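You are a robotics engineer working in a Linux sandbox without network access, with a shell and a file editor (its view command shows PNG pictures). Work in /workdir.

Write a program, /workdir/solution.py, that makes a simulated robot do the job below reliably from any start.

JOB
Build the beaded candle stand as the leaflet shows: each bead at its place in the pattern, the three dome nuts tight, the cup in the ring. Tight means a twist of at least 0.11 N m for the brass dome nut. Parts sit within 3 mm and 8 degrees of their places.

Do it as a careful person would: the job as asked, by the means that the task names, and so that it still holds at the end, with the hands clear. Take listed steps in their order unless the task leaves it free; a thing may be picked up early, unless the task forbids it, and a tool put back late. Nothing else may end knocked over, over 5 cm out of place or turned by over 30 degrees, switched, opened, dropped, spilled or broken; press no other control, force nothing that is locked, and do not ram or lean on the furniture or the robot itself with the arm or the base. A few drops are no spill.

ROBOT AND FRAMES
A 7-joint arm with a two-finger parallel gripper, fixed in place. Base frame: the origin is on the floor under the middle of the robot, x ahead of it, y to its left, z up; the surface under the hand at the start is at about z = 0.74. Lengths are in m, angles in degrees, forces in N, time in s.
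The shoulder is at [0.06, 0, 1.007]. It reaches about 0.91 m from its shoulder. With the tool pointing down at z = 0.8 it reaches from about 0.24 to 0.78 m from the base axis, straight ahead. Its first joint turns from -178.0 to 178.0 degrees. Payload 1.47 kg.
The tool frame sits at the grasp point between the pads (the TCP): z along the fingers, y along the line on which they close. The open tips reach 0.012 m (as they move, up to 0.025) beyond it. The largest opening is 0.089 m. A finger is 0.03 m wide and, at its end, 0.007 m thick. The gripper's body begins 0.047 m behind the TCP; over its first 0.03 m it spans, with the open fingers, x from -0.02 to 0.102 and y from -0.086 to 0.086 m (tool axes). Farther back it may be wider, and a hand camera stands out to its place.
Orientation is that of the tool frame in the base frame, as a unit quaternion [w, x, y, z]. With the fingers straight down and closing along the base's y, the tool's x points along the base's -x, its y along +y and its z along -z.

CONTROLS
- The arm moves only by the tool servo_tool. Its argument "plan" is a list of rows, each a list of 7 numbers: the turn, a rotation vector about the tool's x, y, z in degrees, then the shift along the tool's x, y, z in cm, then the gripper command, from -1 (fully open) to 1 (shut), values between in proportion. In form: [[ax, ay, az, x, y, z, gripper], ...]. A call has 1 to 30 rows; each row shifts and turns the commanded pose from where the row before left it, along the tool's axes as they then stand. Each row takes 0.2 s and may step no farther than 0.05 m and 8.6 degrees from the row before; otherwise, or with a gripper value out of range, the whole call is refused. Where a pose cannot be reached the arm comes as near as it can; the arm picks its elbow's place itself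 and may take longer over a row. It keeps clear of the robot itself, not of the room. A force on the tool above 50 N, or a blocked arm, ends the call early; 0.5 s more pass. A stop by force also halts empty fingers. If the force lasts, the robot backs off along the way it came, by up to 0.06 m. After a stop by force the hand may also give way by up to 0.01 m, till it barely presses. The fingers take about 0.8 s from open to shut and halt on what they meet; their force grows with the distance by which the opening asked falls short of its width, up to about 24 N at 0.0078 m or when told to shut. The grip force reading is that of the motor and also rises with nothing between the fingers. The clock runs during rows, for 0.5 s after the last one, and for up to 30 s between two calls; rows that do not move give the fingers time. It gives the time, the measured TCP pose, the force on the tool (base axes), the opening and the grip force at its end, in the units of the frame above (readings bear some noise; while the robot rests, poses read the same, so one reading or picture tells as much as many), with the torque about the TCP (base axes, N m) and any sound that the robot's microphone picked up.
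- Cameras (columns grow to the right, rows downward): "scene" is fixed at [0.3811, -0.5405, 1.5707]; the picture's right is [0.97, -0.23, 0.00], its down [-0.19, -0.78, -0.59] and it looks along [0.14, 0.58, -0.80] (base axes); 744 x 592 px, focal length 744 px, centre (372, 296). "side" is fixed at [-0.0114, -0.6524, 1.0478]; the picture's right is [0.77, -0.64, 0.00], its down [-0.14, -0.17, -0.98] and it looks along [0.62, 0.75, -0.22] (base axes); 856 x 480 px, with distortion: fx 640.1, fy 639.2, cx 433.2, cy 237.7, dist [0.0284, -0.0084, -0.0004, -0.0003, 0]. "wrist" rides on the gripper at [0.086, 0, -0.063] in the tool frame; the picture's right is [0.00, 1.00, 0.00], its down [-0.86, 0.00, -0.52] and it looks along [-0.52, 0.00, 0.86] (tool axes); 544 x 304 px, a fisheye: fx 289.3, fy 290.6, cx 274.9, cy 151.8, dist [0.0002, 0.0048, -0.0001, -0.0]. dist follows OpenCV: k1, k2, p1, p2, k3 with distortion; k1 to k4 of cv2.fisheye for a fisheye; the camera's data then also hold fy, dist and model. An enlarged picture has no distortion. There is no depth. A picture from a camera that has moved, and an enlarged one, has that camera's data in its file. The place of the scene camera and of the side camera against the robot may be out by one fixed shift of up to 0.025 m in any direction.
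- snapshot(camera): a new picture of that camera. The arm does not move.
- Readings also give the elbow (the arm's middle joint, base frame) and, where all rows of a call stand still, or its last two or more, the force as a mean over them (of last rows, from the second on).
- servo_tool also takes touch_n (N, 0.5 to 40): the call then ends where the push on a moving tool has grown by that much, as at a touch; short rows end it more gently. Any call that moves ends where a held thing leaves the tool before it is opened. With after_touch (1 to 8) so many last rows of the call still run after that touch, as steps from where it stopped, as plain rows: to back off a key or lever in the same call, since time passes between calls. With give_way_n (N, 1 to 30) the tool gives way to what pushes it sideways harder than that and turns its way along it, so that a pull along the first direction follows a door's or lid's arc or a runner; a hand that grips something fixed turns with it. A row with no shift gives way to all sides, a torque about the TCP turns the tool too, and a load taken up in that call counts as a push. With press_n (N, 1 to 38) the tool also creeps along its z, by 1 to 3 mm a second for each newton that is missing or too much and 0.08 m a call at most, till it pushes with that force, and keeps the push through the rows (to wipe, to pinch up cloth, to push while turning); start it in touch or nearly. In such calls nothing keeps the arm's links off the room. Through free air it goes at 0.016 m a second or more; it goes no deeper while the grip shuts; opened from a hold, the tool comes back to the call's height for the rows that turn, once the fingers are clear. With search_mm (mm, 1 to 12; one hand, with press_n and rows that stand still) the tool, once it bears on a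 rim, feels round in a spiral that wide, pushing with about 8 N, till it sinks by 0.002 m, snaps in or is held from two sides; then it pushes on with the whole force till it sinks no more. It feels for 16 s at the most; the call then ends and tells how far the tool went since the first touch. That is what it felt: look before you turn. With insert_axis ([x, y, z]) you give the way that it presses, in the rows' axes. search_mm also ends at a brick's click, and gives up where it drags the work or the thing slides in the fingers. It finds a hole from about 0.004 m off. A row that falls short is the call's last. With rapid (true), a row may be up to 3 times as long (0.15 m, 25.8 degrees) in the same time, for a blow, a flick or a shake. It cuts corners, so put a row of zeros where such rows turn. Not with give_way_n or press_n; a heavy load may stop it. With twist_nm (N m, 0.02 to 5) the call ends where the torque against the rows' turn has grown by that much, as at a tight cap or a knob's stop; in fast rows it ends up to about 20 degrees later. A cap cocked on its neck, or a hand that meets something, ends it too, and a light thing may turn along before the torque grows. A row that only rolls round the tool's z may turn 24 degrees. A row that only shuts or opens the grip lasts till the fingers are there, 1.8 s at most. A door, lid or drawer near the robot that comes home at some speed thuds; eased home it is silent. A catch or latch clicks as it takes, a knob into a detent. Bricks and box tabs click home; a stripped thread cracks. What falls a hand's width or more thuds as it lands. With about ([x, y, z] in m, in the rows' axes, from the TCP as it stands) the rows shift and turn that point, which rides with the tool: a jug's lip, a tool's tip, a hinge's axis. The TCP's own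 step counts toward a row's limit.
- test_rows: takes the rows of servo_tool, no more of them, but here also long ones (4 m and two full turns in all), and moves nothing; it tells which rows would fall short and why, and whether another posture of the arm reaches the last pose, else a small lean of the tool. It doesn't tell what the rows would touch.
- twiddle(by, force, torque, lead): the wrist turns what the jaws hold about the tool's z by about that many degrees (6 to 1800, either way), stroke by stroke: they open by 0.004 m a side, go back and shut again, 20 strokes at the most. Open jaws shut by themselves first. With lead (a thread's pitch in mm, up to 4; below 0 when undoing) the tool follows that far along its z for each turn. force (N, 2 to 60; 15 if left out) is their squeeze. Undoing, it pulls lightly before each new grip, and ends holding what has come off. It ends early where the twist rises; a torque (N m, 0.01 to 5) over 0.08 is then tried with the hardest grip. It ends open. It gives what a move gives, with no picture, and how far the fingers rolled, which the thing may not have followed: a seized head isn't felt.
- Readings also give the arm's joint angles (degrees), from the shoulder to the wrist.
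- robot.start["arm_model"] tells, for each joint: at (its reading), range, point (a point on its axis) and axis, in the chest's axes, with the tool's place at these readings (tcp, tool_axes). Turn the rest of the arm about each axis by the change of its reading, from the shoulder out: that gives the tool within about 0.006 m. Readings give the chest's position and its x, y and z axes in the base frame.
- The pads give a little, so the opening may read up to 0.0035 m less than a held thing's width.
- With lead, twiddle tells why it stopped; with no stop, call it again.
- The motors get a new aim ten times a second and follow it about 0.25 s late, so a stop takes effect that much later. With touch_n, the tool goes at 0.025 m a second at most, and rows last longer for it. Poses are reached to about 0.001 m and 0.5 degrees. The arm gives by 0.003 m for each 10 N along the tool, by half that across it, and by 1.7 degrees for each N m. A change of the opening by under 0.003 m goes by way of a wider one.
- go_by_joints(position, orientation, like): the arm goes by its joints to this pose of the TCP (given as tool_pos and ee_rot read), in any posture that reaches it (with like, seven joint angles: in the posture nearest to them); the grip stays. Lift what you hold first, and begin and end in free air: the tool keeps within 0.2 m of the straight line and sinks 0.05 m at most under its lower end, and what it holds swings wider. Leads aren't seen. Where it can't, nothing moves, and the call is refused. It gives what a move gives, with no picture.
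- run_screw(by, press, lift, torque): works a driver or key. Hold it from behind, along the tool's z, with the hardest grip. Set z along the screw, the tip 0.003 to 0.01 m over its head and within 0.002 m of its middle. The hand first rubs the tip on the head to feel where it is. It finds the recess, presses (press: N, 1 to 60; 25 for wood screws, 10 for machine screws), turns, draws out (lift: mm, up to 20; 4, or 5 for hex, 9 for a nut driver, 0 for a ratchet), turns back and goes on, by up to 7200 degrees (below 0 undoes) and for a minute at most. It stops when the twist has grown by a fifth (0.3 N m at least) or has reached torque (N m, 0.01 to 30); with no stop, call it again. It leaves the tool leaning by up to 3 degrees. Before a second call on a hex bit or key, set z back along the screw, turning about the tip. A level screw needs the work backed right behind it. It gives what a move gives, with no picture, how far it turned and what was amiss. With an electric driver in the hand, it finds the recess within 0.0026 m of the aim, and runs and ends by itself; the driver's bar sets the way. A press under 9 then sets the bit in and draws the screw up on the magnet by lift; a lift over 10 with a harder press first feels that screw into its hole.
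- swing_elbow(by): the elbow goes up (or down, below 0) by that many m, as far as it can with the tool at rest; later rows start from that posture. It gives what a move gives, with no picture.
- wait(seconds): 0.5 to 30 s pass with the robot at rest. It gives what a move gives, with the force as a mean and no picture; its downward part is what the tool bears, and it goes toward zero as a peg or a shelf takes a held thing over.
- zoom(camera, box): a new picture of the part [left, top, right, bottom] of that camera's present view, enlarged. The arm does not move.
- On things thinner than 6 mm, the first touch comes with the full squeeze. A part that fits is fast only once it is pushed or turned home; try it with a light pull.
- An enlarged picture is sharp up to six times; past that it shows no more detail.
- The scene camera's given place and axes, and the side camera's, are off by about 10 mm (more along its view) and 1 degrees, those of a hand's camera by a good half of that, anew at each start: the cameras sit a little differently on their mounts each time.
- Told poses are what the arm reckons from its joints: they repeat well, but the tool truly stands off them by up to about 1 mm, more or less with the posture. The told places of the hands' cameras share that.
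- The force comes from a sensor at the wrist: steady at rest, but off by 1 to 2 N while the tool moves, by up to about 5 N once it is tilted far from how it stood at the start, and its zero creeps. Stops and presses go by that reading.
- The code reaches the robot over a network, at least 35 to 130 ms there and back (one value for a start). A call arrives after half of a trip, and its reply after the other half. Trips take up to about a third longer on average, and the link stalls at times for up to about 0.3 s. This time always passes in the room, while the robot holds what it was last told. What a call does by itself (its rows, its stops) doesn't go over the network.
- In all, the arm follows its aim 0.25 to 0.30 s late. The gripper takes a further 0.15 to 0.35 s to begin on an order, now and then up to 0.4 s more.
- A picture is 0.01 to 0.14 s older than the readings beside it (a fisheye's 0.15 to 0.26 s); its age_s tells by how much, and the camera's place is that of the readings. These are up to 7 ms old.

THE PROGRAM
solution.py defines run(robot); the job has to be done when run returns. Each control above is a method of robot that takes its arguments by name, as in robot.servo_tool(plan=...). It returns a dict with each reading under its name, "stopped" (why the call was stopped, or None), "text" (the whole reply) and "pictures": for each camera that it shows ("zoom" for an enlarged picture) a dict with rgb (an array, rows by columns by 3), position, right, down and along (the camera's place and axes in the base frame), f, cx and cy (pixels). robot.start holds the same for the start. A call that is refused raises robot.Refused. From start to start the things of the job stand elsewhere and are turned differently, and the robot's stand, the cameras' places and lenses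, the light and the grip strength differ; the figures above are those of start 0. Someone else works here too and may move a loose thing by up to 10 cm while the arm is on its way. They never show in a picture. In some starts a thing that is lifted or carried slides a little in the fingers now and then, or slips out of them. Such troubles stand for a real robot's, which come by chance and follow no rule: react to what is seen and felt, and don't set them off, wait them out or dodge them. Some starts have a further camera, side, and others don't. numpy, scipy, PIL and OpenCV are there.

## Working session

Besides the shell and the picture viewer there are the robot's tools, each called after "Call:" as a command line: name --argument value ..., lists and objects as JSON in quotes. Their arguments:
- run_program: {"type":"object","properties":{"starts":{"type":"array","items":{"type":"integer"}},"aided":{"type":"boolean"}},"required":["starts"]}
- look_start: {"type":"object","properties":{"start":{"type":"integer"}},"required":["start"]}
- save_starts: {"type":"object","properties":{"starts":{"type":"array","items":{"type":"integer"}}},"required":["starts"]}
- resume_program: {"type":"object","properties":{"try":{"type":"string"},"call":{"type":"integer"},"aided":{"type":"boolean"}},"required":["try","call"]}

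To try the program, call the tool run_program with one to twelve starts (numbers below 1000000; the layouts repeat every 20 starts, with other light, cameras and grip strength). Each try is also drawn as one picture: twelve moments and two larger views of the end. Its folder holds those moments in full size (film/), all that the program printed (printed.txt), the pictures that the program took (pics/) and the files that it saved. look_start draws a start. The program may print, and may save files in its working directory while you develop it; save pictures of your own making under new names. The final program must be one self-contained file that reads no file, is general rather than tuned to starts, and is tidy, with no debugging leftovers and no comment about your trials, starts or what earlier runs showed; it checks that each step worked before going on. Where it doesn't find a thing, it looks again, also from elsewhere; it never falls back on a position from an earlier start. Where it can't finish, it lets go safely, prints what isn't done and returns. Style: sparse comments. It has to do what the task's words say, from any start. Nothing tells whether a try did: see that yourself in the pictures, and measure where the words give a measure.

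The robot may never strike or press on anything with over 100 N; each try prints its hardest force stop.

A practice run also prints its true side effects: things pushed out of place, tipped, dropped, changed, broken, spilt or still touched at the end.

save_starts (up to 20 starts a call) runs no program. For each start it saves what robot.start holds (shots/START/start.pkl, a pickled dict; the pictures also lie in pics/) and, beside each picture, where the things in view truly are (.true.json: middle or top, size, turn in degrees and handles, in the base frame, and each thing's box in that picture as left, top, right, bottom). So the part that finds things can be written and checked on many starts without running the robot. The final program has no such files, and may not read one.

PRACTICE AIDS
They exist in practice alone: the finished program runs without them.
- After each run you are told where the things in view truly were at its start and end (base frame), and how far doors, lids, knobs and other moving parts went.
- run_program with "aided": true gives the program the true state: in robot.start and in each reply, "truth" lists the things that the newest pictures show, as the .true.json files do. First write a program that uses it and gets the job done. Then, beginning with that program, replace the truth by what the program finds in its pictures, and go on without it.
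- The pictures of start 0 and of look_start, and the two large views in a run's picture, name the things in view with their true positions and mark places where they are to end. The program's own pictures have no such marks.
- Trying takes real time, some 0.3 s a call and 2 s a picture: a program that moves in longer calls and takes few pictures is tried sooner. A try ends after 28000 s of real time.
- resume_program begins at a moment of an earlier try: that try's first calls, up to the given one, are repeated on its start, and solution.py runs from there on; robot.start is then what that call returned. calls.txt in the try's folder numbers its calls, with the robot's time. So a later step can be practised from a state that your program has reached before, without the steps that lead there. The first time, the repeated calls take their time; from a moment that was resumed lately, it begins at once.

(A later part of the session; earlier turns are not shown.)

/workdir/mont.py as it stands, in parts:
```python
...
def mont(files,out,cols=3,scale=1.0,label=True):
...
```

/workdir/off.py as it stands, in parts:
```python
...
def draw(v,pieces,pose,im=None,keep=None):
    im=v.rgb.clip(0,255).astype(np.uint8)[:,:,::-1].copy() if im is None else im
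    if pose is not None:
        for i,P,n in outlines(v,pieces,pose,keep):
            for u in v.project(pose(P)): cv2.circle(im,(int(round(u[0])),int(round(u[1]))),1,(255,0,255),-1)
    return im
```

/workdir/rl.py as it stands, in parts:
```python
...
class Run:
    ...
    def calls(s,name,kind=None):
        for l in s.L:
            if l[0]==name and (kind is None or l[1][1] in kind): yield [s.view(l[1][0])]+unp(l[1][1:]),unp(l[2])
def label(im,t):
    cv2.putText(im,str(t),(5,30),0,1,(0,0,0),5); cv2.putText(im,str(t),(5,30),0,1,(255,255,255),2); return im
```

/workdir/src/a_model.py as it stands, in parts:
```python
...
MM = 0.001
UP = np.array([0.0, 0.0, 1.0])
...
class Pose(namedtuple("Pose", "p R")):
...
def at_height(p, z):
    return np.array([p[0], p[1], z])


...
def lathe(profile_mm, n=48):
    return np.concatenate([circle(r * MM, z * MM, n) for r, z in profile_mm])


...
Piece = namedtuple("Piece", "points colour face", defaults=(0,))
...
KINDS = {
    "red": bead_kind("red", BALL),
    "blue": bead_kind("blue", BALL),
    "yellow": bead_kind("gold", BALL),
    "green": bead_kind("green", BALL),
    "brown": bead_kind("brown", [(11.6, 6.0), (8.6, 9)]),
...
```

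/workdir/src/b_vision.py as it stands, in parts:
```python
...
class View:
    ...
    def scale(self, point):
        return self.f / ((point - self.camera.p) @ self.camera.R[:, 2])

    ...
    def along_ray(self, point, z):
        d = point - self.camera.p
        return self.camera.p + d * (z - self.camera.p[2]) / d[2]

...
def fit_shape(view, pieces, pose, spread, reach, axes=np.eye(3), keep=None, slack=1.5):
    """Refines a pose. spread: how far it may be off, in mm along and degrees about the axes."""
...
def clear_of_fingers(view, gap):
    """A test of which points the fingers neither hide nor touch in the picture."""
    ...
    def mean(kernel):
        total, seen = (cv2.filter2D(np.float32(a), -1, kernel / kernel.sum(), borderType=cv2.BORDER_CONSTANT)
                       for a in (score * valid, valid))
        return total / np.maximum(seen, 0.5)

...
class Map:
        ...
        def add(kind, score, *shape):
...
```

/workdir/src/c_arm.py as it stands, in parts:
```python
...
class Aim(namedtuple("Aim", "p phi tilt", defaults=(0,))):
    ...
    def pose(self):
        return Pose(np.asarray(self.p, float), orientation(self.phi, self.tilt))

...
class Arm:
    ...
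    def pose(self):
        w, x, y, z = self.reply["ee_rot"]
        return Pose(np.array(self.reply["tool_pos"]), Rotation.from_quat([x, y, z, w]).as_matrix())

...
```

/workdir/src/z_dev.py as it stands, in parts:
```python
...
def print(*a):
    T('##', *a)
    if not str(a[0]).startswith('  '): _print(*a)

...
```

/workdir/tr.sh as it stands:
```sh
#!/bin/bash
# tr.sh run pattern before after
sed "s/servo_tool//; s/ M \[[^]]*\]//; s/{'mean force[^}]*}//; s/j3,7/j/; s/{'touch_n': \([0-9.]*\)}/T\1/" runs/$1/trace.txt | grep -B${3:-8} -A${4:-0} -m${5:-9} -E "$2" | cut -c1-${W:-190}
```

```bash
cd /workdir && for s in 23 24 25 27 29; do echo == $s; W=230 ./tr.sh 014_start$s "step 21" 0 60 1 | grep -E "find_|T4|T6|##" | cut -c1-260; done
```

```text
== 23
   find_stand  -> [ 0.6069 -0.0194  0.74  ] lean 0.0 to 117 yaw 0.1 [0.46 0.   0.   0.   0.72]
   find_fitted (pic497, ring, [ 0.6069 -0.0194  0.853 ] lean 0.0 to 117 yaw 0.1) -> [ 0.6068 -0.0198  0.8528] lean 0.4 to 68 yaw 5.4 [0.77 0.86 0.13 0.15 0.41]
   find_part (pic500, cup, [ 0.582  -0.1858  0.7648]) -> [ 0.5815 -0.1833  0.7645] lean 0.9 to -17 yaw -7.8 [0.69 0.9 ]
502  3 T4.0 t 1202.7 [0.582, -0.1838, 0.7905] phi -89.8 tilt -0.0 F [0.6, 0.0, 0.2] gap 0.0616 0.2 j -16.3 62.5  
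   find_held (pic507, cup, [-0.0001  0.      0.0254] lean 179.1 to -73 yaw -82.0) -> [-0.0012  0.0002  0.0259] lean 178.9 to -75 yaw -82.4 [0.64 0.87]
509  7 T4.0 t 1213.8 [0.6086, -0.0206, 0.8995] phi -30.2 tilt -0.1 F [0.1, 0.0, 0.3] gap 0.0528 25.5 j -6.2 26.5 stopped in row 5: the force on the tool changed by as much as was asked; the commanded pose now lies on the row's lin
510  5 T6.0 t 1215.0 [0.6085, -0.0205, 0.8992] phi -30.2 tilt -0.1 F [-0.2, -0.2, 0.0] gap 0.0528 25.6 j -6.2 26.5 stopped in row 3: the force on the tool changed by as much as was asked; the commanded pose now lies on the row's l
512  6 T4.0 t 1217.8 [0.6097, -0.0197, 0.8993] phi -29.7 tilt -0.1 F [0.6, 0.2, 0.3] gap 0.0528 24.9 j -6.1 26.1 stopped in row 4: the force on the tool changed by as much as was asked; the commanded pose now lies on the row's lin
513  5 T6.0 t 1219.0 [0.6095, -0.0198, 0.8992] phi -29.7 tilt -0.1 F [0.6, -0.1, 0.7] gap 0.0528 25.8 j -6.1 26.0 stopped in row 4: the force on the tool changed by as much as was asked; the commanded pose now lies on the row's li
515  6 T4.0 t 1221.8 [0.6067, -0.0191, 0.8972] phi -30.2 tilt 0.1 F [-0.5, 0.0, -0.8] gap 0.0528 25.6 j -6.1 26.6 stopped in row 4: the force on the tool changed by as much as was asked; the commanded pose now lies on the row's li
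516  5 T6.0 t 1223.2 [0.6064, -0.0191, 0.8952] phi -30.2 tilt -0.0 F [-0.1, 0.1, -0.4] gap 0.0528 25.7 j -6.1 26.6 stopped in row 4: the force on the tool changed by as much as was asked; the commanded pose now lies on the row's l
518  5 T4.0 t 1226.1 [0.6083, -0.0209, 0.8992] phi -30.1 tilt 0.5 F [-0.3, 0.1, 0.0] gap 0.0528 25.8 j -6.1 26.2 stopped in row 3: the force on the tool changed by as much as was asked; the commanded pose now lies on the row's lin
519  5 T6.0 t 1227.4 [0.6079, -0.0208, 0.8989] phi -30.1 tilt 0.5 F [-0.6, 0.2, 0.0] gap 0.0528 25.4 j -6.1 26.2 stopped in row 4: the force on the tool changed by as much as was asked; the commanded pose now lies on the row's lin
521  6 T4.0 t 1229.9 [0.6082, -0.02, 0.8992] phi -29.5 tilt -0.2 F [-0.2, -0.4, -0.1] gap 0.0528 25.3 j -6.0 25.7 stopped in row 3: the force on the tool changed by as much as was asked; the commanded pose now lies on the row's li
522  5 T6.0 t 1231.0 [0.6085, -0.0197, 0.8994] phi -29.5 tilt -0.1 F [-0.3, -0.2, 0.0] gap 0.0528 25.4 j -6.1 26.1 stopped in row 3: the force on the tool changed by as much as was asked; the commanded pose now lies on the row's l
## cup: the cup part did not go in
524  2 T6.0 t 1234.2 [0.6088, -0.0201, 0.9299] phi -30.0 tilt -0.2 F [0.8, -0.3, -0.7] gap 0.0528 25.7 j -6.2 26.4  
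527  9 T4.0 t 1240.7 [0.4419, -0.0201, 0.7833] phi -20.2 tilt -0.4 F [0.4, -0.2, -0.5] gap 0.0528 25.9 j -6.0 16.9  
   find_fitted (pic532, cup, [ 0.6069 -0.0194  0.8625] lean 0.0 to 117 yaw 0.1) -> None [0.  0.2]
   find_stand  -> [ 0.6066 -0.0197  0.74  ] lean 0.0 to 114 yaw -0.1 [0.43 0.   0.   0.   0.81]
   find_fitted (pic536, cup, [ 0.6066 -0.0197  0.8625] lean 0.0 to 114 yaw -0.1) -> None [0.01 0.31]
   find_fitted (pic538, cup, [ 0.6066 -0.0197  0.8625] lean 0.0 to 114 yaw -0.1) -> None [0.   0.27]
   find_fitted (pic540, cup, [ 0.6066 -0.0197  0.8625] lean 0.0 to 114 yaw -0.1) -> None [0.   0.23]
   find_stand  -> [ 0.6067 -0.0197  0.74  ] lean 0.0 to 107 yaw -0.0 [0.45 0.   0.   0.   0.81]
   find_fitted (pic544, ring, [ 0.6067 -0.0197  0.853 ] lean 0.0 to 107 yaw -0.0) -> [ 0.6067 -0.0197  0.853 ] lean 0.3 to 67 yaw 5.3 [0.84 0.86 0.14 0.22 0.37]
   find_part (pic547, cup, [ 0.4409 -0.0196  0.7568]) -> [ 0.4436 -0.0199  0.7584] lean 0.7 to 50 yaw -1.3 [0.77 0.9 ]
549  3 T4.0 t 1274.0 [0.4434, -0.0189, 0.7826] phi -90.2 tilt 0.2 F [0.4, -0.3, 0.1] gap 0.0612 0.1 j -11.8 85.3  
== 24
   find_stand  -> [ 0.6063 -0.1205  0.74  ] lean 0.0 to 110 yaw -0.2 [0.54 0.   0.   0.   0.73]
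   find_fitted (pic552, ring, [ 0.6063 -0.1204  0.853 ] lean 0.0 to 110 yaw -0.2) -> [ 0.6066 -0.121   0.8529] lean 0.3 to 92 yaw 5.0 [0.74 0.87 0.14 0.28 0.48]
   find_part (pic555, cup, [ 0.5828 -0.2861  0.7648]) -> [ 0.5818 -0.2832  0.7641] lean 0.9 to -9 yaw -7.4 [0.65 0.87]
557  3 T4.0 t 1269.8 [0.5818, -0.2839, 0.7908] phi -89.9 tilt 0.1 F [-0.1, 1.2, 0.7] gap 0.0616 0.0 j -17.7 52.4  
   find_held (pic562, cup, [0.     0.     0.0256] lean 179.0 to -86 yaw -82.5) -> [-0.0008  0.0006  0.0261] lean 179.1 to -95 yaw -81.9 [0.55 0.84]
564  7 T4.0 t 1282.2 [0.6073, -0.1204, 0.8991] phi 30.1 tilt 0.1 F [-1.1, 0.2, 0.5] gap 0.0528 27.2 j 0.5 -42.2 stopped in row 5: the force on the tool changed by as much as was asked; the commanded pose now lies on the row's line
565  5 T6.0 t 1283.5 [0.6071, -0.1213, 0.8981] phi 30.1 tilt 0.1 F [-1.4, 0.5, 0.4] gap 0.0528 27.4 j 0.5 -42.3 stopped in row 4: the force on the tool changed by as much as was asked; the commanded pose now lies on the row's line
567  6 T4.0 t 1286.2 [0.6081, -0.1185, 0.8996] phi 29.5 tilt 0.1 F [-0.2, 1.0, 0.7] gap 0.0528 27.9 j 0.5 -41.5 stopped in row 3: the force on the tool changed by as much as was asked; the commanded pose now lies on the row's line
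568  5 T6.0 t 1287.5 [0.6084, -0.1187, 0.8992] phi 29.8 tilt -0.1 F [-0.3, 1.3, 0.9] gap 0.0528 27.7 j 0.6 -41.9 stopped in row 3: the force on the tool changed by as much as was asked; the commanded pose now lies on the row's lin
570  6 T4.0 t 1290.5 [0.606, -0.1211, 0.8973] phi 29.8 tilt -0.0 F [-0.4, 0.6, 0.4] gap 0.0528 27.5 j 0.5 -42.2 stopped in row 4: the force on the tool changed by as much as was asked; the commanded pose now lies on the row's line
571  4 T6.0 t 1291.8 [0.6052, -0.1208, 0.8974] phi 29.7 tilt -0.2 F [-0.5, 0.0, 0.5] gap 0.0528 27.4 j 0.5 -42.0 stopped in row 4: the force on the tool changed by as much as was asked; the commanded pose now lies on the row's lin
573  5 T4.0 t 1294.6 [0.6079, -0.12, 0.8982] phi 29.7 tilt -0.1 F [-0.2, 1.2, 1.0] gap 0.0528 27.6 j 0.6 -42.3 stopped in row 3: the force on the tool changed by as much as was asked; the commanded pose now lies on the row's line,
574  5 T6.0 t 1296.0 [0.6082, -0.1196, 0.8983] phi 29.8 tilt 0.4 F [-0.7, 1.3, 1.1] gap 0.0528 27.4 j 0.4 -41.6 stopped in row 4: the force on the tool changed by as much as was asked; the commanded pose now lies on the row's line
576  6 T4.0 t 1298.7 [0.6065, -0.1198, 0.8978] phi 29.8 tilt -0.1 F [-0.6, 1.1, 0.8] gap 0.0528 28.0 j 0.5 -42.1 stopped in row 4: the force on the tool changed by as much as was asked; the commanded pose now lies on the row's lin
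577  5 T6.0 t 1300.0 [0.6062, -0.1199, 0.8977] phi 29.8 tilt -0.1 F [-0.4, 0.7, 1.4] gap 0.0528 27.7 j 0.5 -42.1 stopped in row 4: the force on the tool changed by as much as was asked; the commanded pose now lies on the row's lin
## cup: the cup part did not go in
579  2 T6.0 t 1303.2 [0.6064, -0.1193, 0.9308] phi 29.8 tilt -0.2 F [-0.3, 1.2, -0.3] gap 0.0528 27.2 j 0.5 -42.0  
582  9 T4.0 t 1309.8 [0.441, -0.119, 0.7845] phi 20.0 tilt 0.1 F [0.0, 1.1, 0.7] gap 0.0528 27.6 j -2.6 -37.8  
   find_fitted (pic587, cup, [ 0.6063 -0.1204  0.8625] lean 0.0 to 110 yaw -0.2) -> None [0.01 0.32]
   find_stand  -> [ 0.6067 -0.1217  0.74  ] lean 0.0 to 118 yaw 0.1 [0.52 0.   0.   0.   0.84]
   find_fitted (pic591, cup, [ 0.6066 -0.1216  0.8625] lean 0.0 to 118 yaw 0.1) -> None [0.01 0.29]
   find_fitted (pic593, cup, [ 0.6066 -0.1216  0.8625] lean 0.0 to 118 yaw 0.1) -> None [0.   0.24]
   find_fitted (pic595, cup, [ 0.6066 -0.1216  0.8625] lean 0.0 to 118 yaw 0.1) -> None [0.   0.18]
   find_stand  -> [ 0.6062 -0.1206  0.74  ] lean 0.0 to 123 yaw -0.7 [0.53 0.   0.   0.   0.82]
   find_fitted (pic599, ring, [ 0.6061 -0.1205  0.853 ] lean 0.0 to 123 yaw -0.7) -> [ 0.6067 -0.121   0.8528] lean 0.3 to 107 yaw 2.0 [0.83 0.86 0.19 0.2  0.14]
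   find_part (pic602, cup, [ 0.4404 -0.1188  0.7568]) -> [ 0.4431 -0.1173  0.7564] lean 0.7 to 120 yaw -5.4 [0.67 0.85]
604  3 T4.0 t 1345.0 [0.443, -0.1174, 0.7825] phi -90.1 tilt 0.0 F [0.2, 1.1, 1.0] gap 0.0612 0.1 j -15.5 70.0  
== 25
   find_stand  -> [ 0.6046 -0.0702  0.74  ] lean 0.0 to 32 yaw -2.5 [0.52 0.   0.   0.   0.75]
   find_fitted (pic473, ring, [ 0.6046 -0.0702  0.853 ] lean 0.0 to 32 yaw -2.5) -> [ 0.6051 -0.0703  0.8527] lean 0.3 to 54 yaw 2.2 [0.76 0.85 0.12 0.25 0.53]
   find_part (pic476, cup, [ 0.559  -0.2152  0.7648]) -> [ 0.5593 -0.2139  0.7661] lean 0.5 to 78 yaw -6.5 [0.64 0.91]
478  3 T4.0 t 1209.5 [0.5592, -0.2128, 0.79] phi -90.2 tilt 0.1 F [0.4, -0.3, -0.8] gap 0.0616 0.2 j -17.4 58.5  
   find_held (pic483, cup, [0.0004 0.     0.025 ] lean 179.4 to -162 yaw -83.7) -> [-0.0004  0.0003  0.0255] lean 178.9 to -89 yaw -84.0 [0.56 0.82]
485  7 T4.0 t 1221.7 [0.6051, -0.0702, 0.8981] phi 27.7 tilt 0.1 F [-0.1, -0.7, -0.9] gap 0.0524 20.6 j -1.5 -35.2 stopped in row 5: the force on the tool changed by as much as was asked; the commanded pose now lies on the row's l
486  5 T6.0 t 1223.0 [0.6051, -0.0703, 0.8979] phi 27.7 tilt 0.1 F [-0.5, -0.7, -0.8] gap 0.0524 20.7 j -1.5 -35.3 stopped in row 3: the force on the tool changed by as much as was asked; the commanded pose now lies on the row's l
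488  6 T4.0 t 1225.5 [0.6057, -0.0686, 0.8986] phi 27.7 tilt 0.1 F [0.5, 0.0, -0.4] gap 0.0524 21.0 j -1.4 -35.0 stopped in row 3: the force on the tool changed by as much as was asked; the commanded pose now lies on the row's lin
489  5 T6.0 t 1226.8 [0.6058, -0.0687, 0.8982] phi 27.7 tilt 0.1 F [0.1, -0.2, -0.1] gap 0.0524 20.7 j -1.4 -35.0 stopped in row 4: the force on the tool changed by as much as was asked; the commanded pose now lies on the row's li
491  6 T4.0 t 1229.5 [0.605, -0.0699, 0.8977] phi 27.1 tilt -0.3 F [-0.3, -0.2, -0.4] gap 0.0524 21.1 j -1.4 -35.2 stopped in row 4: the force on the tool changed by as much as was asked; the commanded pose now lies on the row's l
492  5 T6.0 t 1230.9 [0.6054, -0.0695, 0.8973] phi 27.2 tilt -0.5 F [0.4, -0.5, -1.4] gap 0.0524 20.7 j -1.4 -35.2 stopped in row 4: the force on the tool changed by as much as was asked; the commanded pose now lies on the row's l
494  5 T4.0 t 1233.4 [0.6045, -0.0709, 0.8961] phi 27.7 tilt 0.5 F [0.0, -0.7, -0.9] gap 0.0524 20.6 j -1.5 -35.0 stopped in row 3: the force on the tool changed by as much as was asked; the commanded pose now lies on the row's li
495  4 T6.0 t 1234.6 [0.6045, -0.0709, 0.8961] phi 27.7 tilt 0.4 F [0.0, -0.3, -0.2] gap 0.0524 20.7 j -1.5 -35.1 stopped in row 3: the force on the tool changed by as much as was asked; the commanded pose now lies on the row's li
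497  5 T4.0 t 1237.3 [0.605, -0.0689, 0.8978] phi 27.1 tilt -0.0 F [0.2, -0.6, -0.3] gap 0.0524 20.5 j -1.4 -34.7 stopped in row 3: the force on the tool changed by as much as was asked; the commanded pose now lies on the row's li
498  5 T6.0 t 1238.7 [0.6052, -0.0694, 0.8973] phi 27.2 tilt -0.2 F [0.2, -1.1, -0.8] gap 0.0524 20.0 j -1.4 -34.9 stopped in row 4: the force on the tool changed by as much as was asked; the commanded pose now lies on the row's l
## cup: the cup part did not go in
500  2 T6.0 t 1241.9 [0.6048, -0.0684, 0.9299] phi 27.7 tilt -0.1 F [0.2, 0.0, -1.4] gap 0.0524 19.9 j -1.2 -35.5  
503  9 T4.0 t 1248.3 [0.4408, -0.0592, 0.7845] phi 20.1 tilt 0.2 F [0.4, 0.6, 1.2] gap 0.0524 20.7 j -2.4 -29.3  
   find_fitted (pic508, cup, [ 0.6046 -0.0702  0.8625] lean 0.0 to 32 yaw -2.5) -> None [0.   0.29]
   find_stand  -> [ 0.6042 -0.0708  0.74  ] lean 0.0 to 32 yaw -2.4 [0.52 0.   0.   0.   0.81]
   find_fitted (pic512, cup, [ 0.6042 -0.0708  0.8625] lean 0.0 to 32 yaw -2.4) -> None [0.   0.08]
   find_fitted (pic514, cup, [ 0.6042 -0.0708  0.8625] lean 0.0 to 32 yaw -2.4) -> None [0.   0.19]
   find_fitted (pic516, cup, [ 0.6042 -0.0708  0.8625] lean 0.0 to 32 yaw -2.4) -> None [0.   0.17]
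   find_stand  -> [ 0.6044 -0.0701  0.74  ] lean 0.0 to 55 yaw -3.3 [0.53 0.   0.   0.   0.78]
   find_fitted (pic520, ring, [ 0.6044 -0.0701  0.853 ] lean 0.0 to 55 yaw -3.3) -> [ 0.605  -0.0703  0.8529] lean 0.3 to 68 yaw 1.9 [0.82 0.86 0.11 0.16 0.49]
   find_part (pic523, cup, [ 0.4405 -0.0584  0.7568]) -> [ 0.4443 -0.0586  0.7566] lean 0.6 to 125 yaw -0.2 [0.69 0.83]
525  3 T4.0 t 1283.4 [0.4445, -0.0593, 0.7824] phi -89.9 tilt -0.2 F [0.0, 0.1, -0.7] gap 0.0616 0.1 j -12.9 79.5  
== 27
   find_stand  -> [ 0.6058 -0.1203  0.74  ] lean 0.0 to -85 yaw 0.7 [0.54 0.   0.   0.   0.78]
   find_fitted (pic684, ring, [ 0.6058 -0.1203  0.853 ] lean 0.0 to -85 yaw 0.7) -> [ 0.6065 -0.1202  0.8537] lean 0.1 to -41 yaw -4.2 [0.76 0.92 0.11 0.07 0.42]
   find_part (pic687, cup, [ 0.5823 -0.2858  0.7648]) -> [ 0.5809 -0.2867  0.7647] lean 0.5 to 177 yaw -1.4 [0.66 0.82]
689  3 T4.0 t 1374.8 [0.5811, -0.2867, 0.7908] phi 59.7 tilt 0.4 F [-0.4, 0.7, -0.6] gap 0.0615 0.1 j 4.2 -86.2  
   find_held (pic694, cup, [0.0002 0.     0.0258] lean 179.2 to -139 yaw 61.2) -> [-0.0015  0.0002  0.026 ] lean 179.1 to -54 yaw 60.9 [0.64 0.83]
696  7 T4.0 t 1386.7 [0.6075, -0.1207, 0.8987] phi -29.5 tilt 0.0 F [-1.2, 1.2, -0.7] gap 0.0528 28.0 j -2.6 16.2 stopped in row 5: the force on the tool changed by as much as was asked; the commanded pose now lies on the row's li
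697  5 T6.0 t 1387.9 [0.6075, -0.1207, 0.8987] phi -29.5 tilt -0.1 F [-1.0, 1.0, -0.4] gap 0.0528 26.9 j -2.6 16.2 stopped in row 3: the force on the tool changed by as much as was asked; the commanded pose now lies on the row's l
699  6 T4.0 t 1390.4 [0.6097, -0.1208, 0.8998] phi -29.0 tilt -0.1 F [-0.4, 0.6, -0.2] gap 0.0528 27.6 j -2.6 16.2 stopped in row 3: the force on the tool changed by as much as was asked; the commanded pose now lies on the row's l
700  5 T6.0 t 1391.7 [0.6106, -0.121, 0.9001] phi -29.0 tilt -0.3 F [-0.5, 0.6, -0.1] gap 0.0528 27.8 j -2.6 16.0 stopped in row 4: the force on the tool changed by as much as was asked; the commanded pose now lies on the row's li
702  6 T4.0 t 1395.4 [0.6063, -0.12, 0.8878] phi -29.5 tilt 0.3 F [0.1, 0.6, -0.2] gap 0.0528 27.2 j -2.6 16.3 stopped in row 6: the force on the tool changed by as much as was asked; the commanded pose now lies on the row's line,
   find_fitted (pic706, cup, [ 0.6058 -0.1203  0.8625] lean 0.0 to -85 yaw 0.7) -> [ 0.6079 -0.1206  0.8644] lean 0.1 to -73 yaw -2.1 [0.83 0.99]
## The stand is built.
== 29
   find_stand  -> [ 0.6573 -0.0185  0.74  ] lean 0.0 to 84 yaw -1.7 [0.46 0.   0.   0.   0.7 ]
   find_fitted (pic519, ring, [ 0.6573 -0.0185  0.853 ] lean 0.0 to 84 yaw -1.7) -> [ 0.657  -0.0189  0.8533] lean 0.4 to 69 yaw 4.5 [0.73 0.86 0.08 0.29 0.45]
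   find_part (pic522, cup, [ 0.6085 -0.1694  0.7648]) -> [ 0.6069 -0.1679  0.7657] lean 0.2 to 157 yaw 0.9 [0.65 0.86]
524  3 T4.0 t 1228.8 [0.6068, -0.1672, 0.7898] phi -90.0 tilt 0.0 F [0.1, 0.0, 0.3] gap 0.0616 0.1 j -16.0 64.9  
   find_held (pic529, cup, [0.0002 0.     0.0249] lean 179.8 to 113 yaw -90.9) -> [-0.0014  0.0004  0.0249] lean 179.0 to -78 yaw -91.1 [0.61 0.84]
531  7 T4.0 t 1241.0 [0.658, -0.0183, 0.8985] phi 28.5 tilt 0.3 F [-0.3, -0.5, 0.5] gap 0.0518 26.3 j 2.9 -29.4 stopped in row 4: the force on the tool changed by as much as was asked; the commanded pose now lies on the row's line
532  5 T6.0 t 1242.2 [0.6581, -0.0185, 0.8981] phi 28.5 tilt 0.1 F [-1.1, -0.8, 0.5] gap 0.0518 26.4 j 2.8 -29.1 stopped in row 3: the force on the tool changed by as much as was asked; the commanded pose now lies on the row's lin
534  6 T4.0 t 1244.7 [0.6592, -0.0165, 0.8987] phi 28.5 tilt -0.1 F [-0.2, -0.1, 0.5] gap 0.0518 26.5 j 3.0 -29.3 stopped in row 3: the force on the tool changed by as much as was asked; the commanded pose now lies on the row's li
535  6 T6.0 t 1246.2 [0.6593, -0.016, 0.8981] phi 28.0 tilt -0.0 F [0.1, 0.0, -0.4] gap 0.0515 26.2 j 2.8 -28.4 stopped in row 5: the force on the tool changed by as much as was asked; the commanded pose now lies on the row's line
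537  6 T4.0 t 1249.0 [0.6569, -0.0181, 0.8974] phi 28.5 tilt 0.1 F [0.4, 0.0, 0.5] gap 0.0515 26.3 j 2.9 -29.4 stopped in row 3: the force on the tool changed by as much as was asked; the commanded pose now lies on the row's line,
538  5 T6.0 t 1250.3 [0.657, -0.0184, 0.8969] phi 28.5 tilt -0.1 F [-0.2, -0.2, 1.0] gap 0.0515 25.4 j 2.8 -29.2 stopped in row 4: the force on the tool changed by as much as was asked; the commanded pose now lies on the row's lin
540  6 T4.0 t 1252.9 [0.6585, -0.0183, 0.8974] phi 28.5 tilt 0.1 F [-0.1, -0.1, 0.7] gap 0.0515 25.3 j 2.9 -29.4 stopped in row 3: the force on the tool changed by as much as was asked; the commanded pose now lies on the row's lin
541  5 T6.0 t 1254.1 [0.6585, -0.0182, 0.8973] phi 28.5 tilt -0.0 F [-0.5, 0.0, 0.8] gap 0.0515 25.6 j 2.8 -29.1 stopped in row 3: the force on the tool changed by as much as was asked; the commanded pose now lies on the row's lin
543  6 T4.0 t 1256.7 [0.6569, -0.0169, 0.8978] phi 28.0 tilt 0.1 F [0.4, -0.3, 0.5] gap 0.0515 25.8 j 2.9 -28.8 stopped in row 3: the force on the tool changed by as much as was asked; the commanded pose now lies on the row's line
544  5 T6.0 t 1258.0 [0.6569, -0.017, 0.8977] phi 28.0 tilt 0.2 F [-0.1, -0.2, 0.5] gap 0.0515 25.6 j 2.9 -28.8 stopped in row 4: the force on the tool changed by as much as was asked; the commanded pose now lies on the row's line
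## cup: the cup part did not go in
546  2 T6.0 t 1261.2 [0.6579, -0.017, 0.9295] phi 28.5 tilt 0.1 F [0.2, -0.3, -0.6] gap 0.0515 25.5 j 2.9 -29.1  
549  9 T4.0 t 1267.5 [0.5018, -0.0388, 0.7902] phi 19.8 tilt -0.3 F [0.4, 0.1, 0.3] gap 0.0515 24.9 j 0.8 -24.4 stopped in row 8: the force on the tool changed by as much as was asked; the commanded pose now lies on the row's line
   find_fitted (pic554, cup, [ 0.6573 -0.0185  0.8625] lean 0.0 to 84 yaw -1.7) -> None [0.  0.4]
   find_stand  -> [ 0.657  -0.0202  0.74  ] lean 0.0 to 82 yaw -1.3 [0.52 0.   0.   0.   0.81]
   find_fitted (pic558, cup, [ 0.657  -0.0202  0.8625] lean 0.0 to 82 yaw -1.3) -> None [0.   0.32]
   find_fitted (pic560, cup, [ 0.657  -0.0202  0.8625] lean 0.0 to 82 yaw -1.3) -> None [0.   0.29]
   find_fitted (pic562, cup, [ 0.657  -0.0202  0.8625] lean 0.0 to 82 yaw -1.3) -> None [0.   0.27]
   find_stand  -> [ 0.6572 -0.0204  0.74  ] lean 0.0 to 86 yaw -1.3 [0.51 0.   0.   0.   0.77]
   find_fitted (pic566, ring, [ 0.6572 -0.0203  0.853 ] lean 0.0 to 86 yaw -1.3) -> [ 0.6568 -0.0199  0.8537] lean 0.3 to -60 yaw -3.7 [0.8  0.92 0.08 0.25 0.26]
   find_part (pic569, cup, [ 0.5009 -0.0446  0.7568]) -> [ 0.5068 -0.0395  0.7589] lean 1.3 to -79 yaw 0.7 [0.74 0.81]
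571  3 T4.0 t 1300.0 [0.5068, -0.0402, 0.7826] phi 90.2 tilt 0.1 F [0.1, 0.0, 0.5] gap 0.0616 0.0 j 11.2 -91.3  
```

```bash
cd /workdir && cat > t41.py <<'E'
from rl import *
ims=[]
for s in (23,24,25,29):
    r=Run(f'014_start{s}')
    for a,o in list(r.calls('find_held',['cup']))[:1]:
        im=draw(a[0],KINDS[a[1]].pieces,a[0].hand@o,keep=clear_of_fingers(a[0],a[3]))
        ims.append(label(im,f'{s} {a[0].n}'))
mont.mont(ims,'tmp/m.png',2,1.2)
E
python3 t41.py
```

```text
(no output)
```

View /workdir/tmp/m.png

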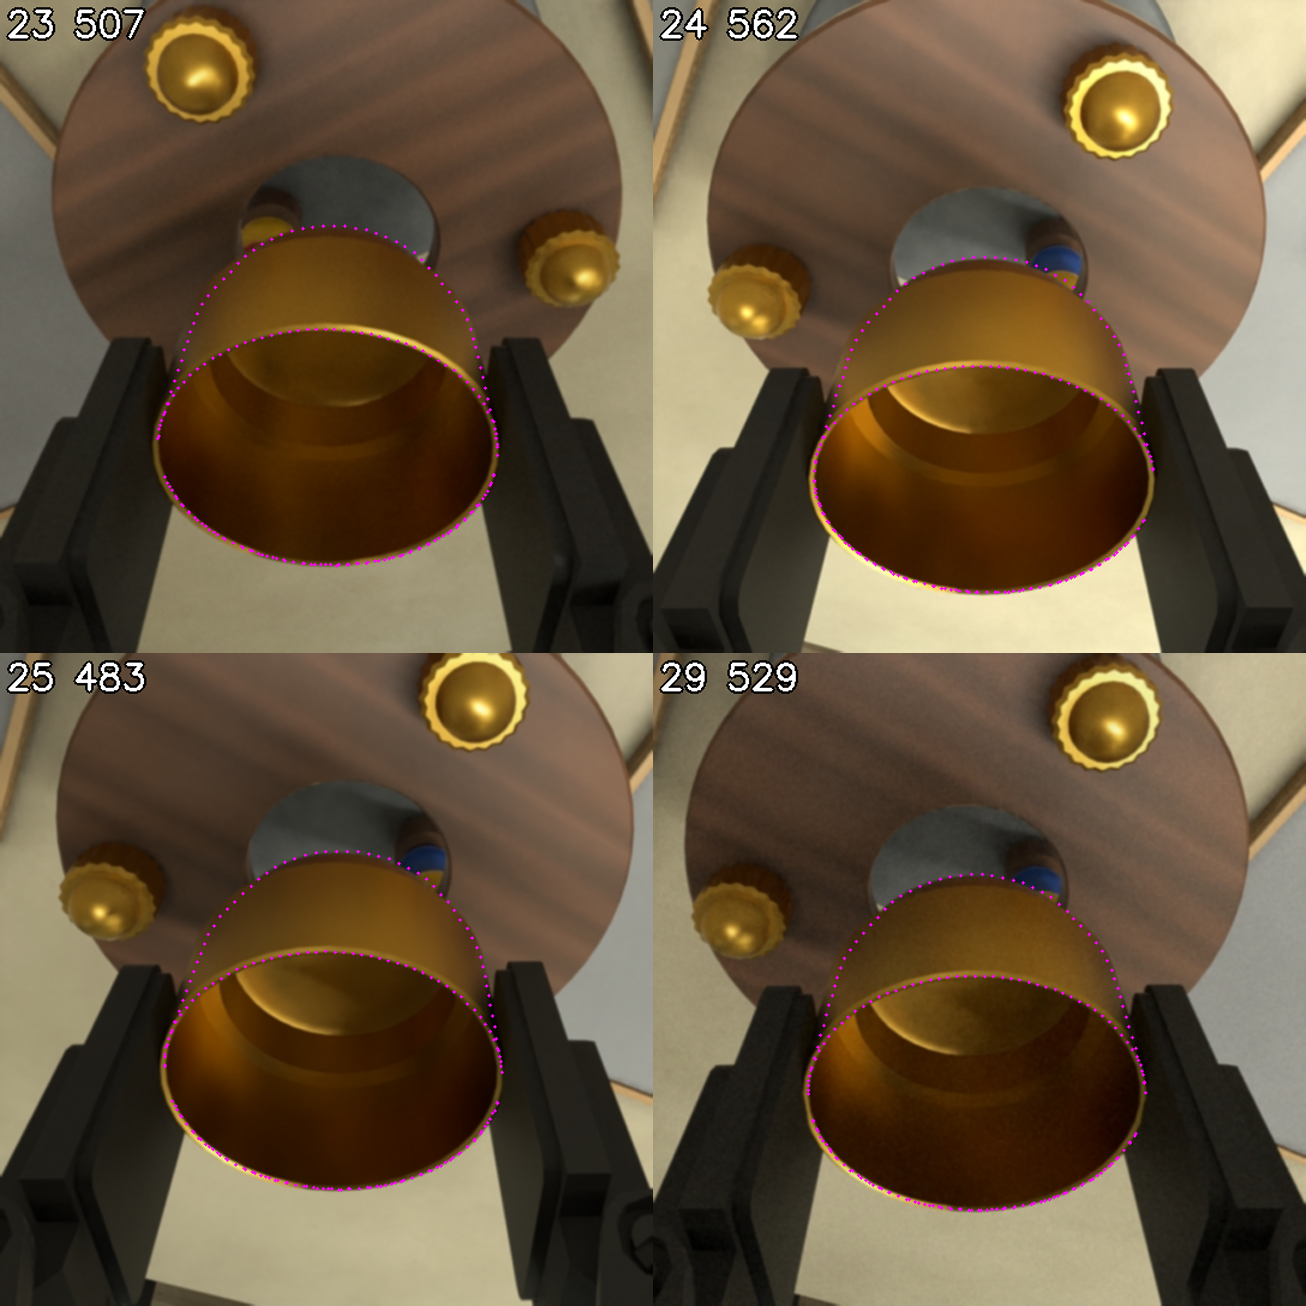

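```bash
cd /workdir && grep -h -A12 '"name": "brass c' shots/3/pics/000_scene.true.json | head -30; python3 -c "
import json
for t in json.load(open('/workdir/shots/3/pics/000_scene.true.json'))['things']:
    if 'cup' in t['name'] or 'nut' in t['name'] or 'ring' in t['name']: print(t)
"; cat > t42.py <<'E'
from rl import *
ims=[]
r=Run(f'014_start27')
for a,o in list(r.calls('find_part',['cup']))[-1:]+list(r.calls('find_fitted',['cup']))[-1:]:
    ims.append(label(draw(a[0],[],None),a[0].n))
r=Run(f'014_start23')
for a,o in list(r.calls('find_part',['cup']))[-1:]+list(r.calls('find_part',['cup']))[:1]:
    ims.append(label(draw(a[0],[],None),a[0].n))
mont.mont(ims,'tmp/m.png',2,1.2)
E
python3 t42.py
```

```text
{'name': 'wooden top ring', 'centre': [0.692, -0.22, 0.762], 'size': [0.132, 0.132, 0.008], 'yaw': -90.0, 'tilt': 0, 'foot_top_z': [0.758, 0.766], 'box': [544, 351, 661, 431]}
```

View /workdir/tmp/m.png

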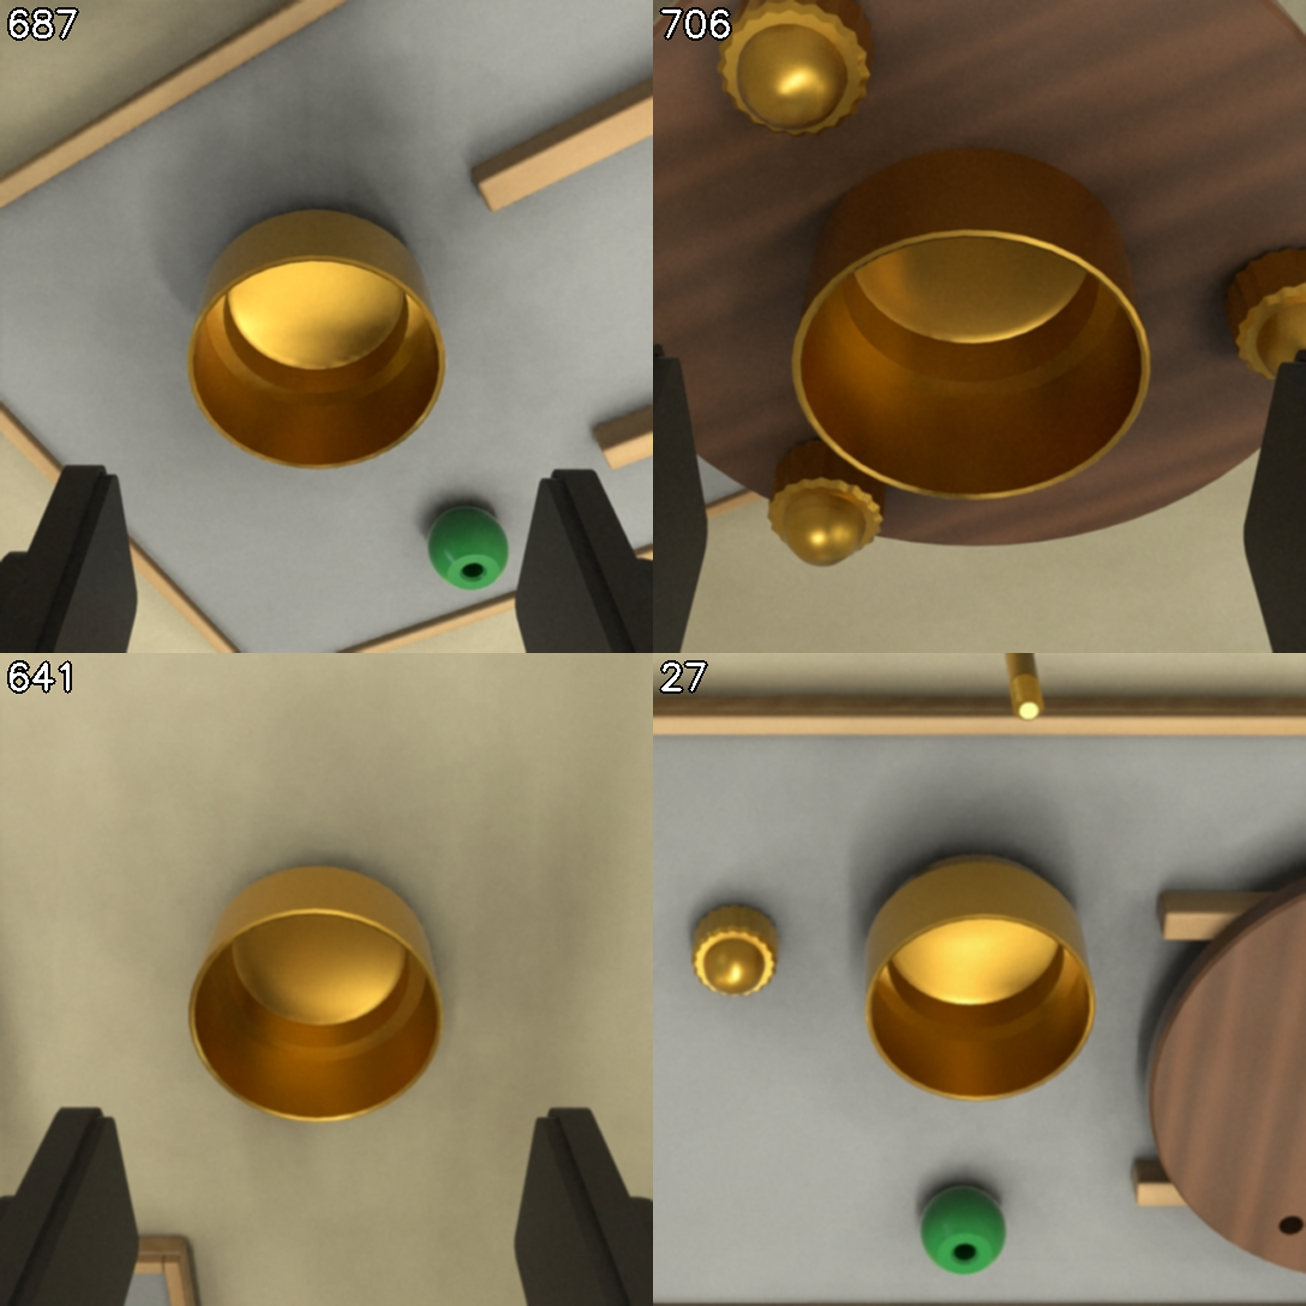

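```bash
cd /workdir && python3 -c "
import json,glob
S=set()
for f in glob.glob('/workdir/shots/*/pics/*.true.json'):
  for t in json.load(open(f))['things']:
    S.add((t['name'],tuple(t['size'])))
for s in sorted(S): print(s)
"; ls runs/014_start27; cat > t43.py <<'E'
from rl import *
from multiprocessing import Pool
L=[];H=[];S=[]
for n in ['012_start31']+[f'014_start{s}' for s in (23,24,25,27,29)]:
    r=Run(n)
    for a,o in list(r.calls('find_part',['cup'])):
        if o and a[0].scale(o.p)>3000 and a[0].camera.p[2]<0.95: L.append((a[0],o.p,0.748 if o.p[2]>.761 else .74))
    for a,o in list(r.calls('find_held',['cup'])):
        if o: H.append((a[0],a[2]))
    for a,o in list(r.calls('find_fitted',['cup'])):
        if o: S.append((a[0],a[2].p))
print(len(L),len(H),len(S))
def ev(q):
    R,w,T,B,fr=q
    P=[Piece(lathe([(fr,0),(R,T-B),(R,T)],72),'gold'),Piece(lathe([(R-w,T)],72),'hole',1)]
    FL=[fit_shape(v,P,Pose(at_height(v.along_ray(p,z+.017),z),np.eye(3)),(3,3,.01,.01,.01,1),3*MM) for v,p,z in L]
    FH=[];dH=[]
    for v,h in H:
        p=v.hand(h.p)-.0168*UP
        f=fit_shape(v,P,Pose(p,np.eye(3)),(3,2,1,.01,.01,1),3*MM,keep=clear_of_fingers(v,.0525)); FH.append(f); dH.append((f.pose.p-p)@v.hand.R/MM)
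    FS=[];dS=[]
    for v,p in S:
        p=at_height(p,.857+B-T)
        f=fit_shape(v,P,Pose(p,np.eye(3)),(3,3,.01,.01,.01,1),3*MM,keep=lambda x:x[:,2]>.862); FS.append(f); dS.append((f.pose.p-p)@v.hand.R/MM)
    sc=[np.mean([f.support for f in F],0) for F in (FL,FH,FS)]
    return round(np.sum(sc),3),q,np.round(sc,2).ravel(),np.mean(dH,0).round(2),np.std(dH,0).round(2),np.mean(dS,0).round(2)
Q=[(R,w,T,B,fr) for R in (26.2,26.5,26.8) for w in (0.9,1.2) for T in (32,33,34) for B in (21.5,22.5) for fr in (22,23)]
with Pool(8) as p: O=p.map(ev,Q)
for o in sorted(O,key=lambda o:-o[0])[:14]: print(o)
E
time python3 t43.py; nproc
```

```text
('blue round bead', (0.023, 0.023, 0.018))
('brown wooden bead', (0.023, 0.023, 0.018))
('red round bead', (0.023, 0.023, 0.018))
('white faceted bead', (0.023, 0.023, 0.018))
('wooden top ring', (0.132, 0.132, 0.008))
('yellow round bead', (0.023, 0.023, 0.018))
calls.txt
ck.pkl
film
film.png
log.pkl
pics
printed.txt
solution.py
trace.txt
12 12 10
(2.954, (26.8, 1.2, 34, 21.5, 22), array([0.77, 0.7 , 0.69, 0.79, 0.  , 0.  ]), array([-0.28, -0.12,  0.43]), array([0.29, 0.13, 0.36]), array([0., 0., 0.]))
(2.881, (26.8, 1.2, 34, 22.5, 22), array([0.73, 0.67, 0.72, 0.76, 0.  , 0.  ]), array([-0.48, -0.13,  0.55]), array([0.29, 0.12, 0.35]), array([0., 0., 0.]))
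(2.873, (26.8, 1.2, 33, 22.5, 22), array([0.78, 0.64, 0.65, 0.8 , 0.  , 0.  ]), array([-0.21, -0.11, -0.59]), array([0.27, 0.13, 0.37]), array([0., 0., 0.]))
(2.834, (26.8, 1.2, 33, 21.5, 22), array([0.7 , 0.67, 0.7 , 0.76, 0.  , 0.  ]), array([ 0.12, -0.11, -0.79]), array([0.28, 0.13, 0.35]), array([0., 0., 0.]))
(2.755, (26.5, 0.9, 34, 22.5, 22), array([0.74, 0.66, 0.7 , 0.66, 0.  , 0.  ]), array([-0.14, -0.08,  0.18]), array([0.29, 0.13, 0.37]), array([0., 0., 0.]))
(2.749, (26.8, 1.2, 33, 22.5, 23), array([0.78, 0.63, 0.7 , 0.64, 0.  , 0.  ]), array([-0.94, -0.11, -0.19]), array([0.32, 0.13, 0.35]), array([0., 0., 0.]))
(2.717, (26.8, 0.9, 33, 22.5, 23), array([0.78, 0.6 , 0.7 , 0.64, 0.  , 0.  ]), array([-1.13, -0.09, -0.02]), array([0.28, 0.15, 0.35]), array([0., 0., 0.]))
(2.689, (26.8, 1.2, 32, 22.5, 23), array([0.65, 0.54, 0.73, 0.77, 0.  , 0.  ]), array([-0.45, -0.12, -1.46]), array([0.28, 0.13, 0.35]), array([0., 0., 0.]))
(2.685, (26.5, 1.2, 34, 22.5, 22), array([0.74, 0.58, 0.71, 0.65, 0.  , 0.  ]), array([ 0.06, -0.1 , -0.01]), array([0.29, 0.13, 0.36]), array([0., 0., 0.]))
(2.685, (26.8, 1.2, 33, 21.5, 23), array([0.73, 0.65, 0.66, 0.65, 0.  , 0.  ]), array([-0.91, -0.1 , -0.21]), array([0.34, 0.14, 0.36]), array([0., 0., 0.]))
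(2.659, (26.5, 0.9, 34, 21.5, 22), array([0.69, 0.67, 0.64, 0.66, 0.  , 0.  ]), array([-0.13, -0.07,  0.17]), array([0.29, 0.14, 0.38]), array([0., 0., 0.]))
(2.655, (26.8, 0.9, 33, 21.5, 23), array([0.74, 0.62, 0.65, 0.64, 0.  , 0.  ]), array([-1.15, -0.08,  0.  ]), array([0.29, 0.15, 0.35]), array([0., 0., 0.]))
(2.651, (26.8, 1.2, 32, 21.5, 23), array([0.63, 0.52, 0.7 , 0.8 , 0.  , 0.  ]), array([-0.3 , -0.11, -1.55]), array([0.28, 0.13, 0.35]), array([0., 0., 0.]))
(2.648, (26.5, 1.2, 34, 21.5, 22), array([0.69, 0.6 , 0.64, 0.71, 0.  , 0.  ]), array([ 0.28, -0.09, -0.13]), array([0.34, 0.13, 0.38]), array([0., 0., 0.]))
2
real	0m6.820s
user	0m11.427s
sys	0m0.481s
```

```bash
cd /workdir && sed -i 's/.857+B-T)/.857+(B-T)*MM)/; s/^Q=.*/Q=[(R,w,T,B,fr) for R in (26.6,26.8,27) for w in (1.0,1.3) for T in (33,33.5,34,34.5) for B in (21,22,23) for fr in (21,21.7,22.4)]/; s/Pool(8)/Pool(2)/' t43.py && time python3 t43.py
```

```text
12 12 10
(4.451, (26.8, 1.3, 34, 21, 21.7), array([0.76, 0.7 , 0.7 , 0.81, 0.81, 0.67]), array([ 0.11, -0.12,  0.17]), array([0.29, 0.13, 0.36]), array([-1.21, -0.36,  0.  ]))
(4.416, (27, 1.3, 33, 21, 22.4), array([0.76, 0.7 , 0.71, 0.8 , 0.74, 0.72]), array([-0.4 , -0.12, -0.37]), array([0.29, 0.13, 0.35]), array([-1.01, -0.42,  0.  ]))
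(4.407, (27, 1.3, 33.5, 21, 22.4), array([0.74, 0.71, 0.69, 0.81, 0.74, 0.72]), array([-0.64, -0.12,  0.27]), array([0.29, 0.13, 0.36]), array([-1.01, -0.43,  0.  ]))
(4.389, (26.6, 1.3, 34.5, 22, 21), array([0.79, 0.64, 0.68, 0.8 , 0.8 , 0.68]), array([ 0.56, -0.11,  0.26]), array([0.27, 0.13, 0.37]), array([-0.23, -0.36,  0.  ]))
(4.388, (26.8, 1.3, 34.5, 21, 21.7), array([0.73, 0.71, 0.66, 0.81, 0.81, 0.66]), array([-0.05, -0.12,  0.76]), array([0.29, 0.13, 0.38]), array([-1.21, -0.36,  0.  ]))
(4.379, (26.8, 1.3, 34, 22, 21.7), array([0.76, 0.69, 0.72, 0.8 , 0.71, 0.7 ]), array([-0.08, -0.12,  0.29]), array([0.28, 0.12, 0.36]), array([-0.04, -0.41,  0.  ]))
(4.365, (26.8, 1.3, 34.5, 21, 21), array([0.73, 0.71, 0.68, 0.77, 0.82, 0.66]), array([ 0.42, -0.12,  0.49]), array([0.29, 0.14, 0.36]), array([-1.21, -0.36,  0.  ]))
(4.35, (26.8, 1.3, 33.5, 21, 21.7), array([0.71, 0.67, 0.7 , 0.79, 0.81, 0.67]), array([ 0.32, -0.12, -0.45]), array([0.29, 0.13, 0.36]), array([-1.21, -0.36,  0.  ]))
(4.339, (26.8, 1.3, 33.5, 22, 21.7), array([0.79, 0.65, 0.68, 0.81, 0.71, 0.7 ]), array([ 0.07, -0.12, -0.29]), array([0.27, 0.13, 0.36]), array([-0.04, -0.42,  0.  ]))
(4.325, (26.8, 1.3, 34, 21, 21), array([0.76, 0.7 , 0.63, 0.76, 0.81, 0.67]), array([ 0.47, -0.12, -0.03]), array([0.29, 0.14, 0.35]), array([-1.21, -0.36,  0.  ]))
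(4.316, (26.6, 1.3, 34.5, 22, 21.7), array([0.79, 0.64, 0.69, 0.72, 0.8 , 0.68]), array([ 0.18, -0.11,  0.47]), array([0.29, 0.13, 0.36]), array([-0.23, -0.36,  0.  ]))
(4.307, (26.6, 1.0, 34, 22, 21.7), array([0.76, 0.69, 0.7 , 0.71, 0.8 , 0.65]), array([ 0.08, -0.1 ,  0.12]), array([0.28, 0.13, 0.35]), array([-0.17, -0.37,  0.  ]))
(4.306, (26.6, 1.3, 34, 22, 21.7), array([0.76, 0.6 , 0.72, 0.75, 0.8 , 0.68]), array([ 0.3 , -0.11, -0.1 ]), array([0.29, 0.12, 0.37]), array([-0.23, -0.36,  0.  ]))
(4.303, (27, 1.3, 33.5, 21, 21.7), array([0.74, 0.7 , 0.68, 0.72, 0.74, 0.72]), array([-0.05, -0.12, -0.07]), array([0.3 , 0.13, 0.34]), array([-1.01, -0.42,  0.  ]))
real	0m19.650s
user	0m37.470s
sys	0m0.277s
```

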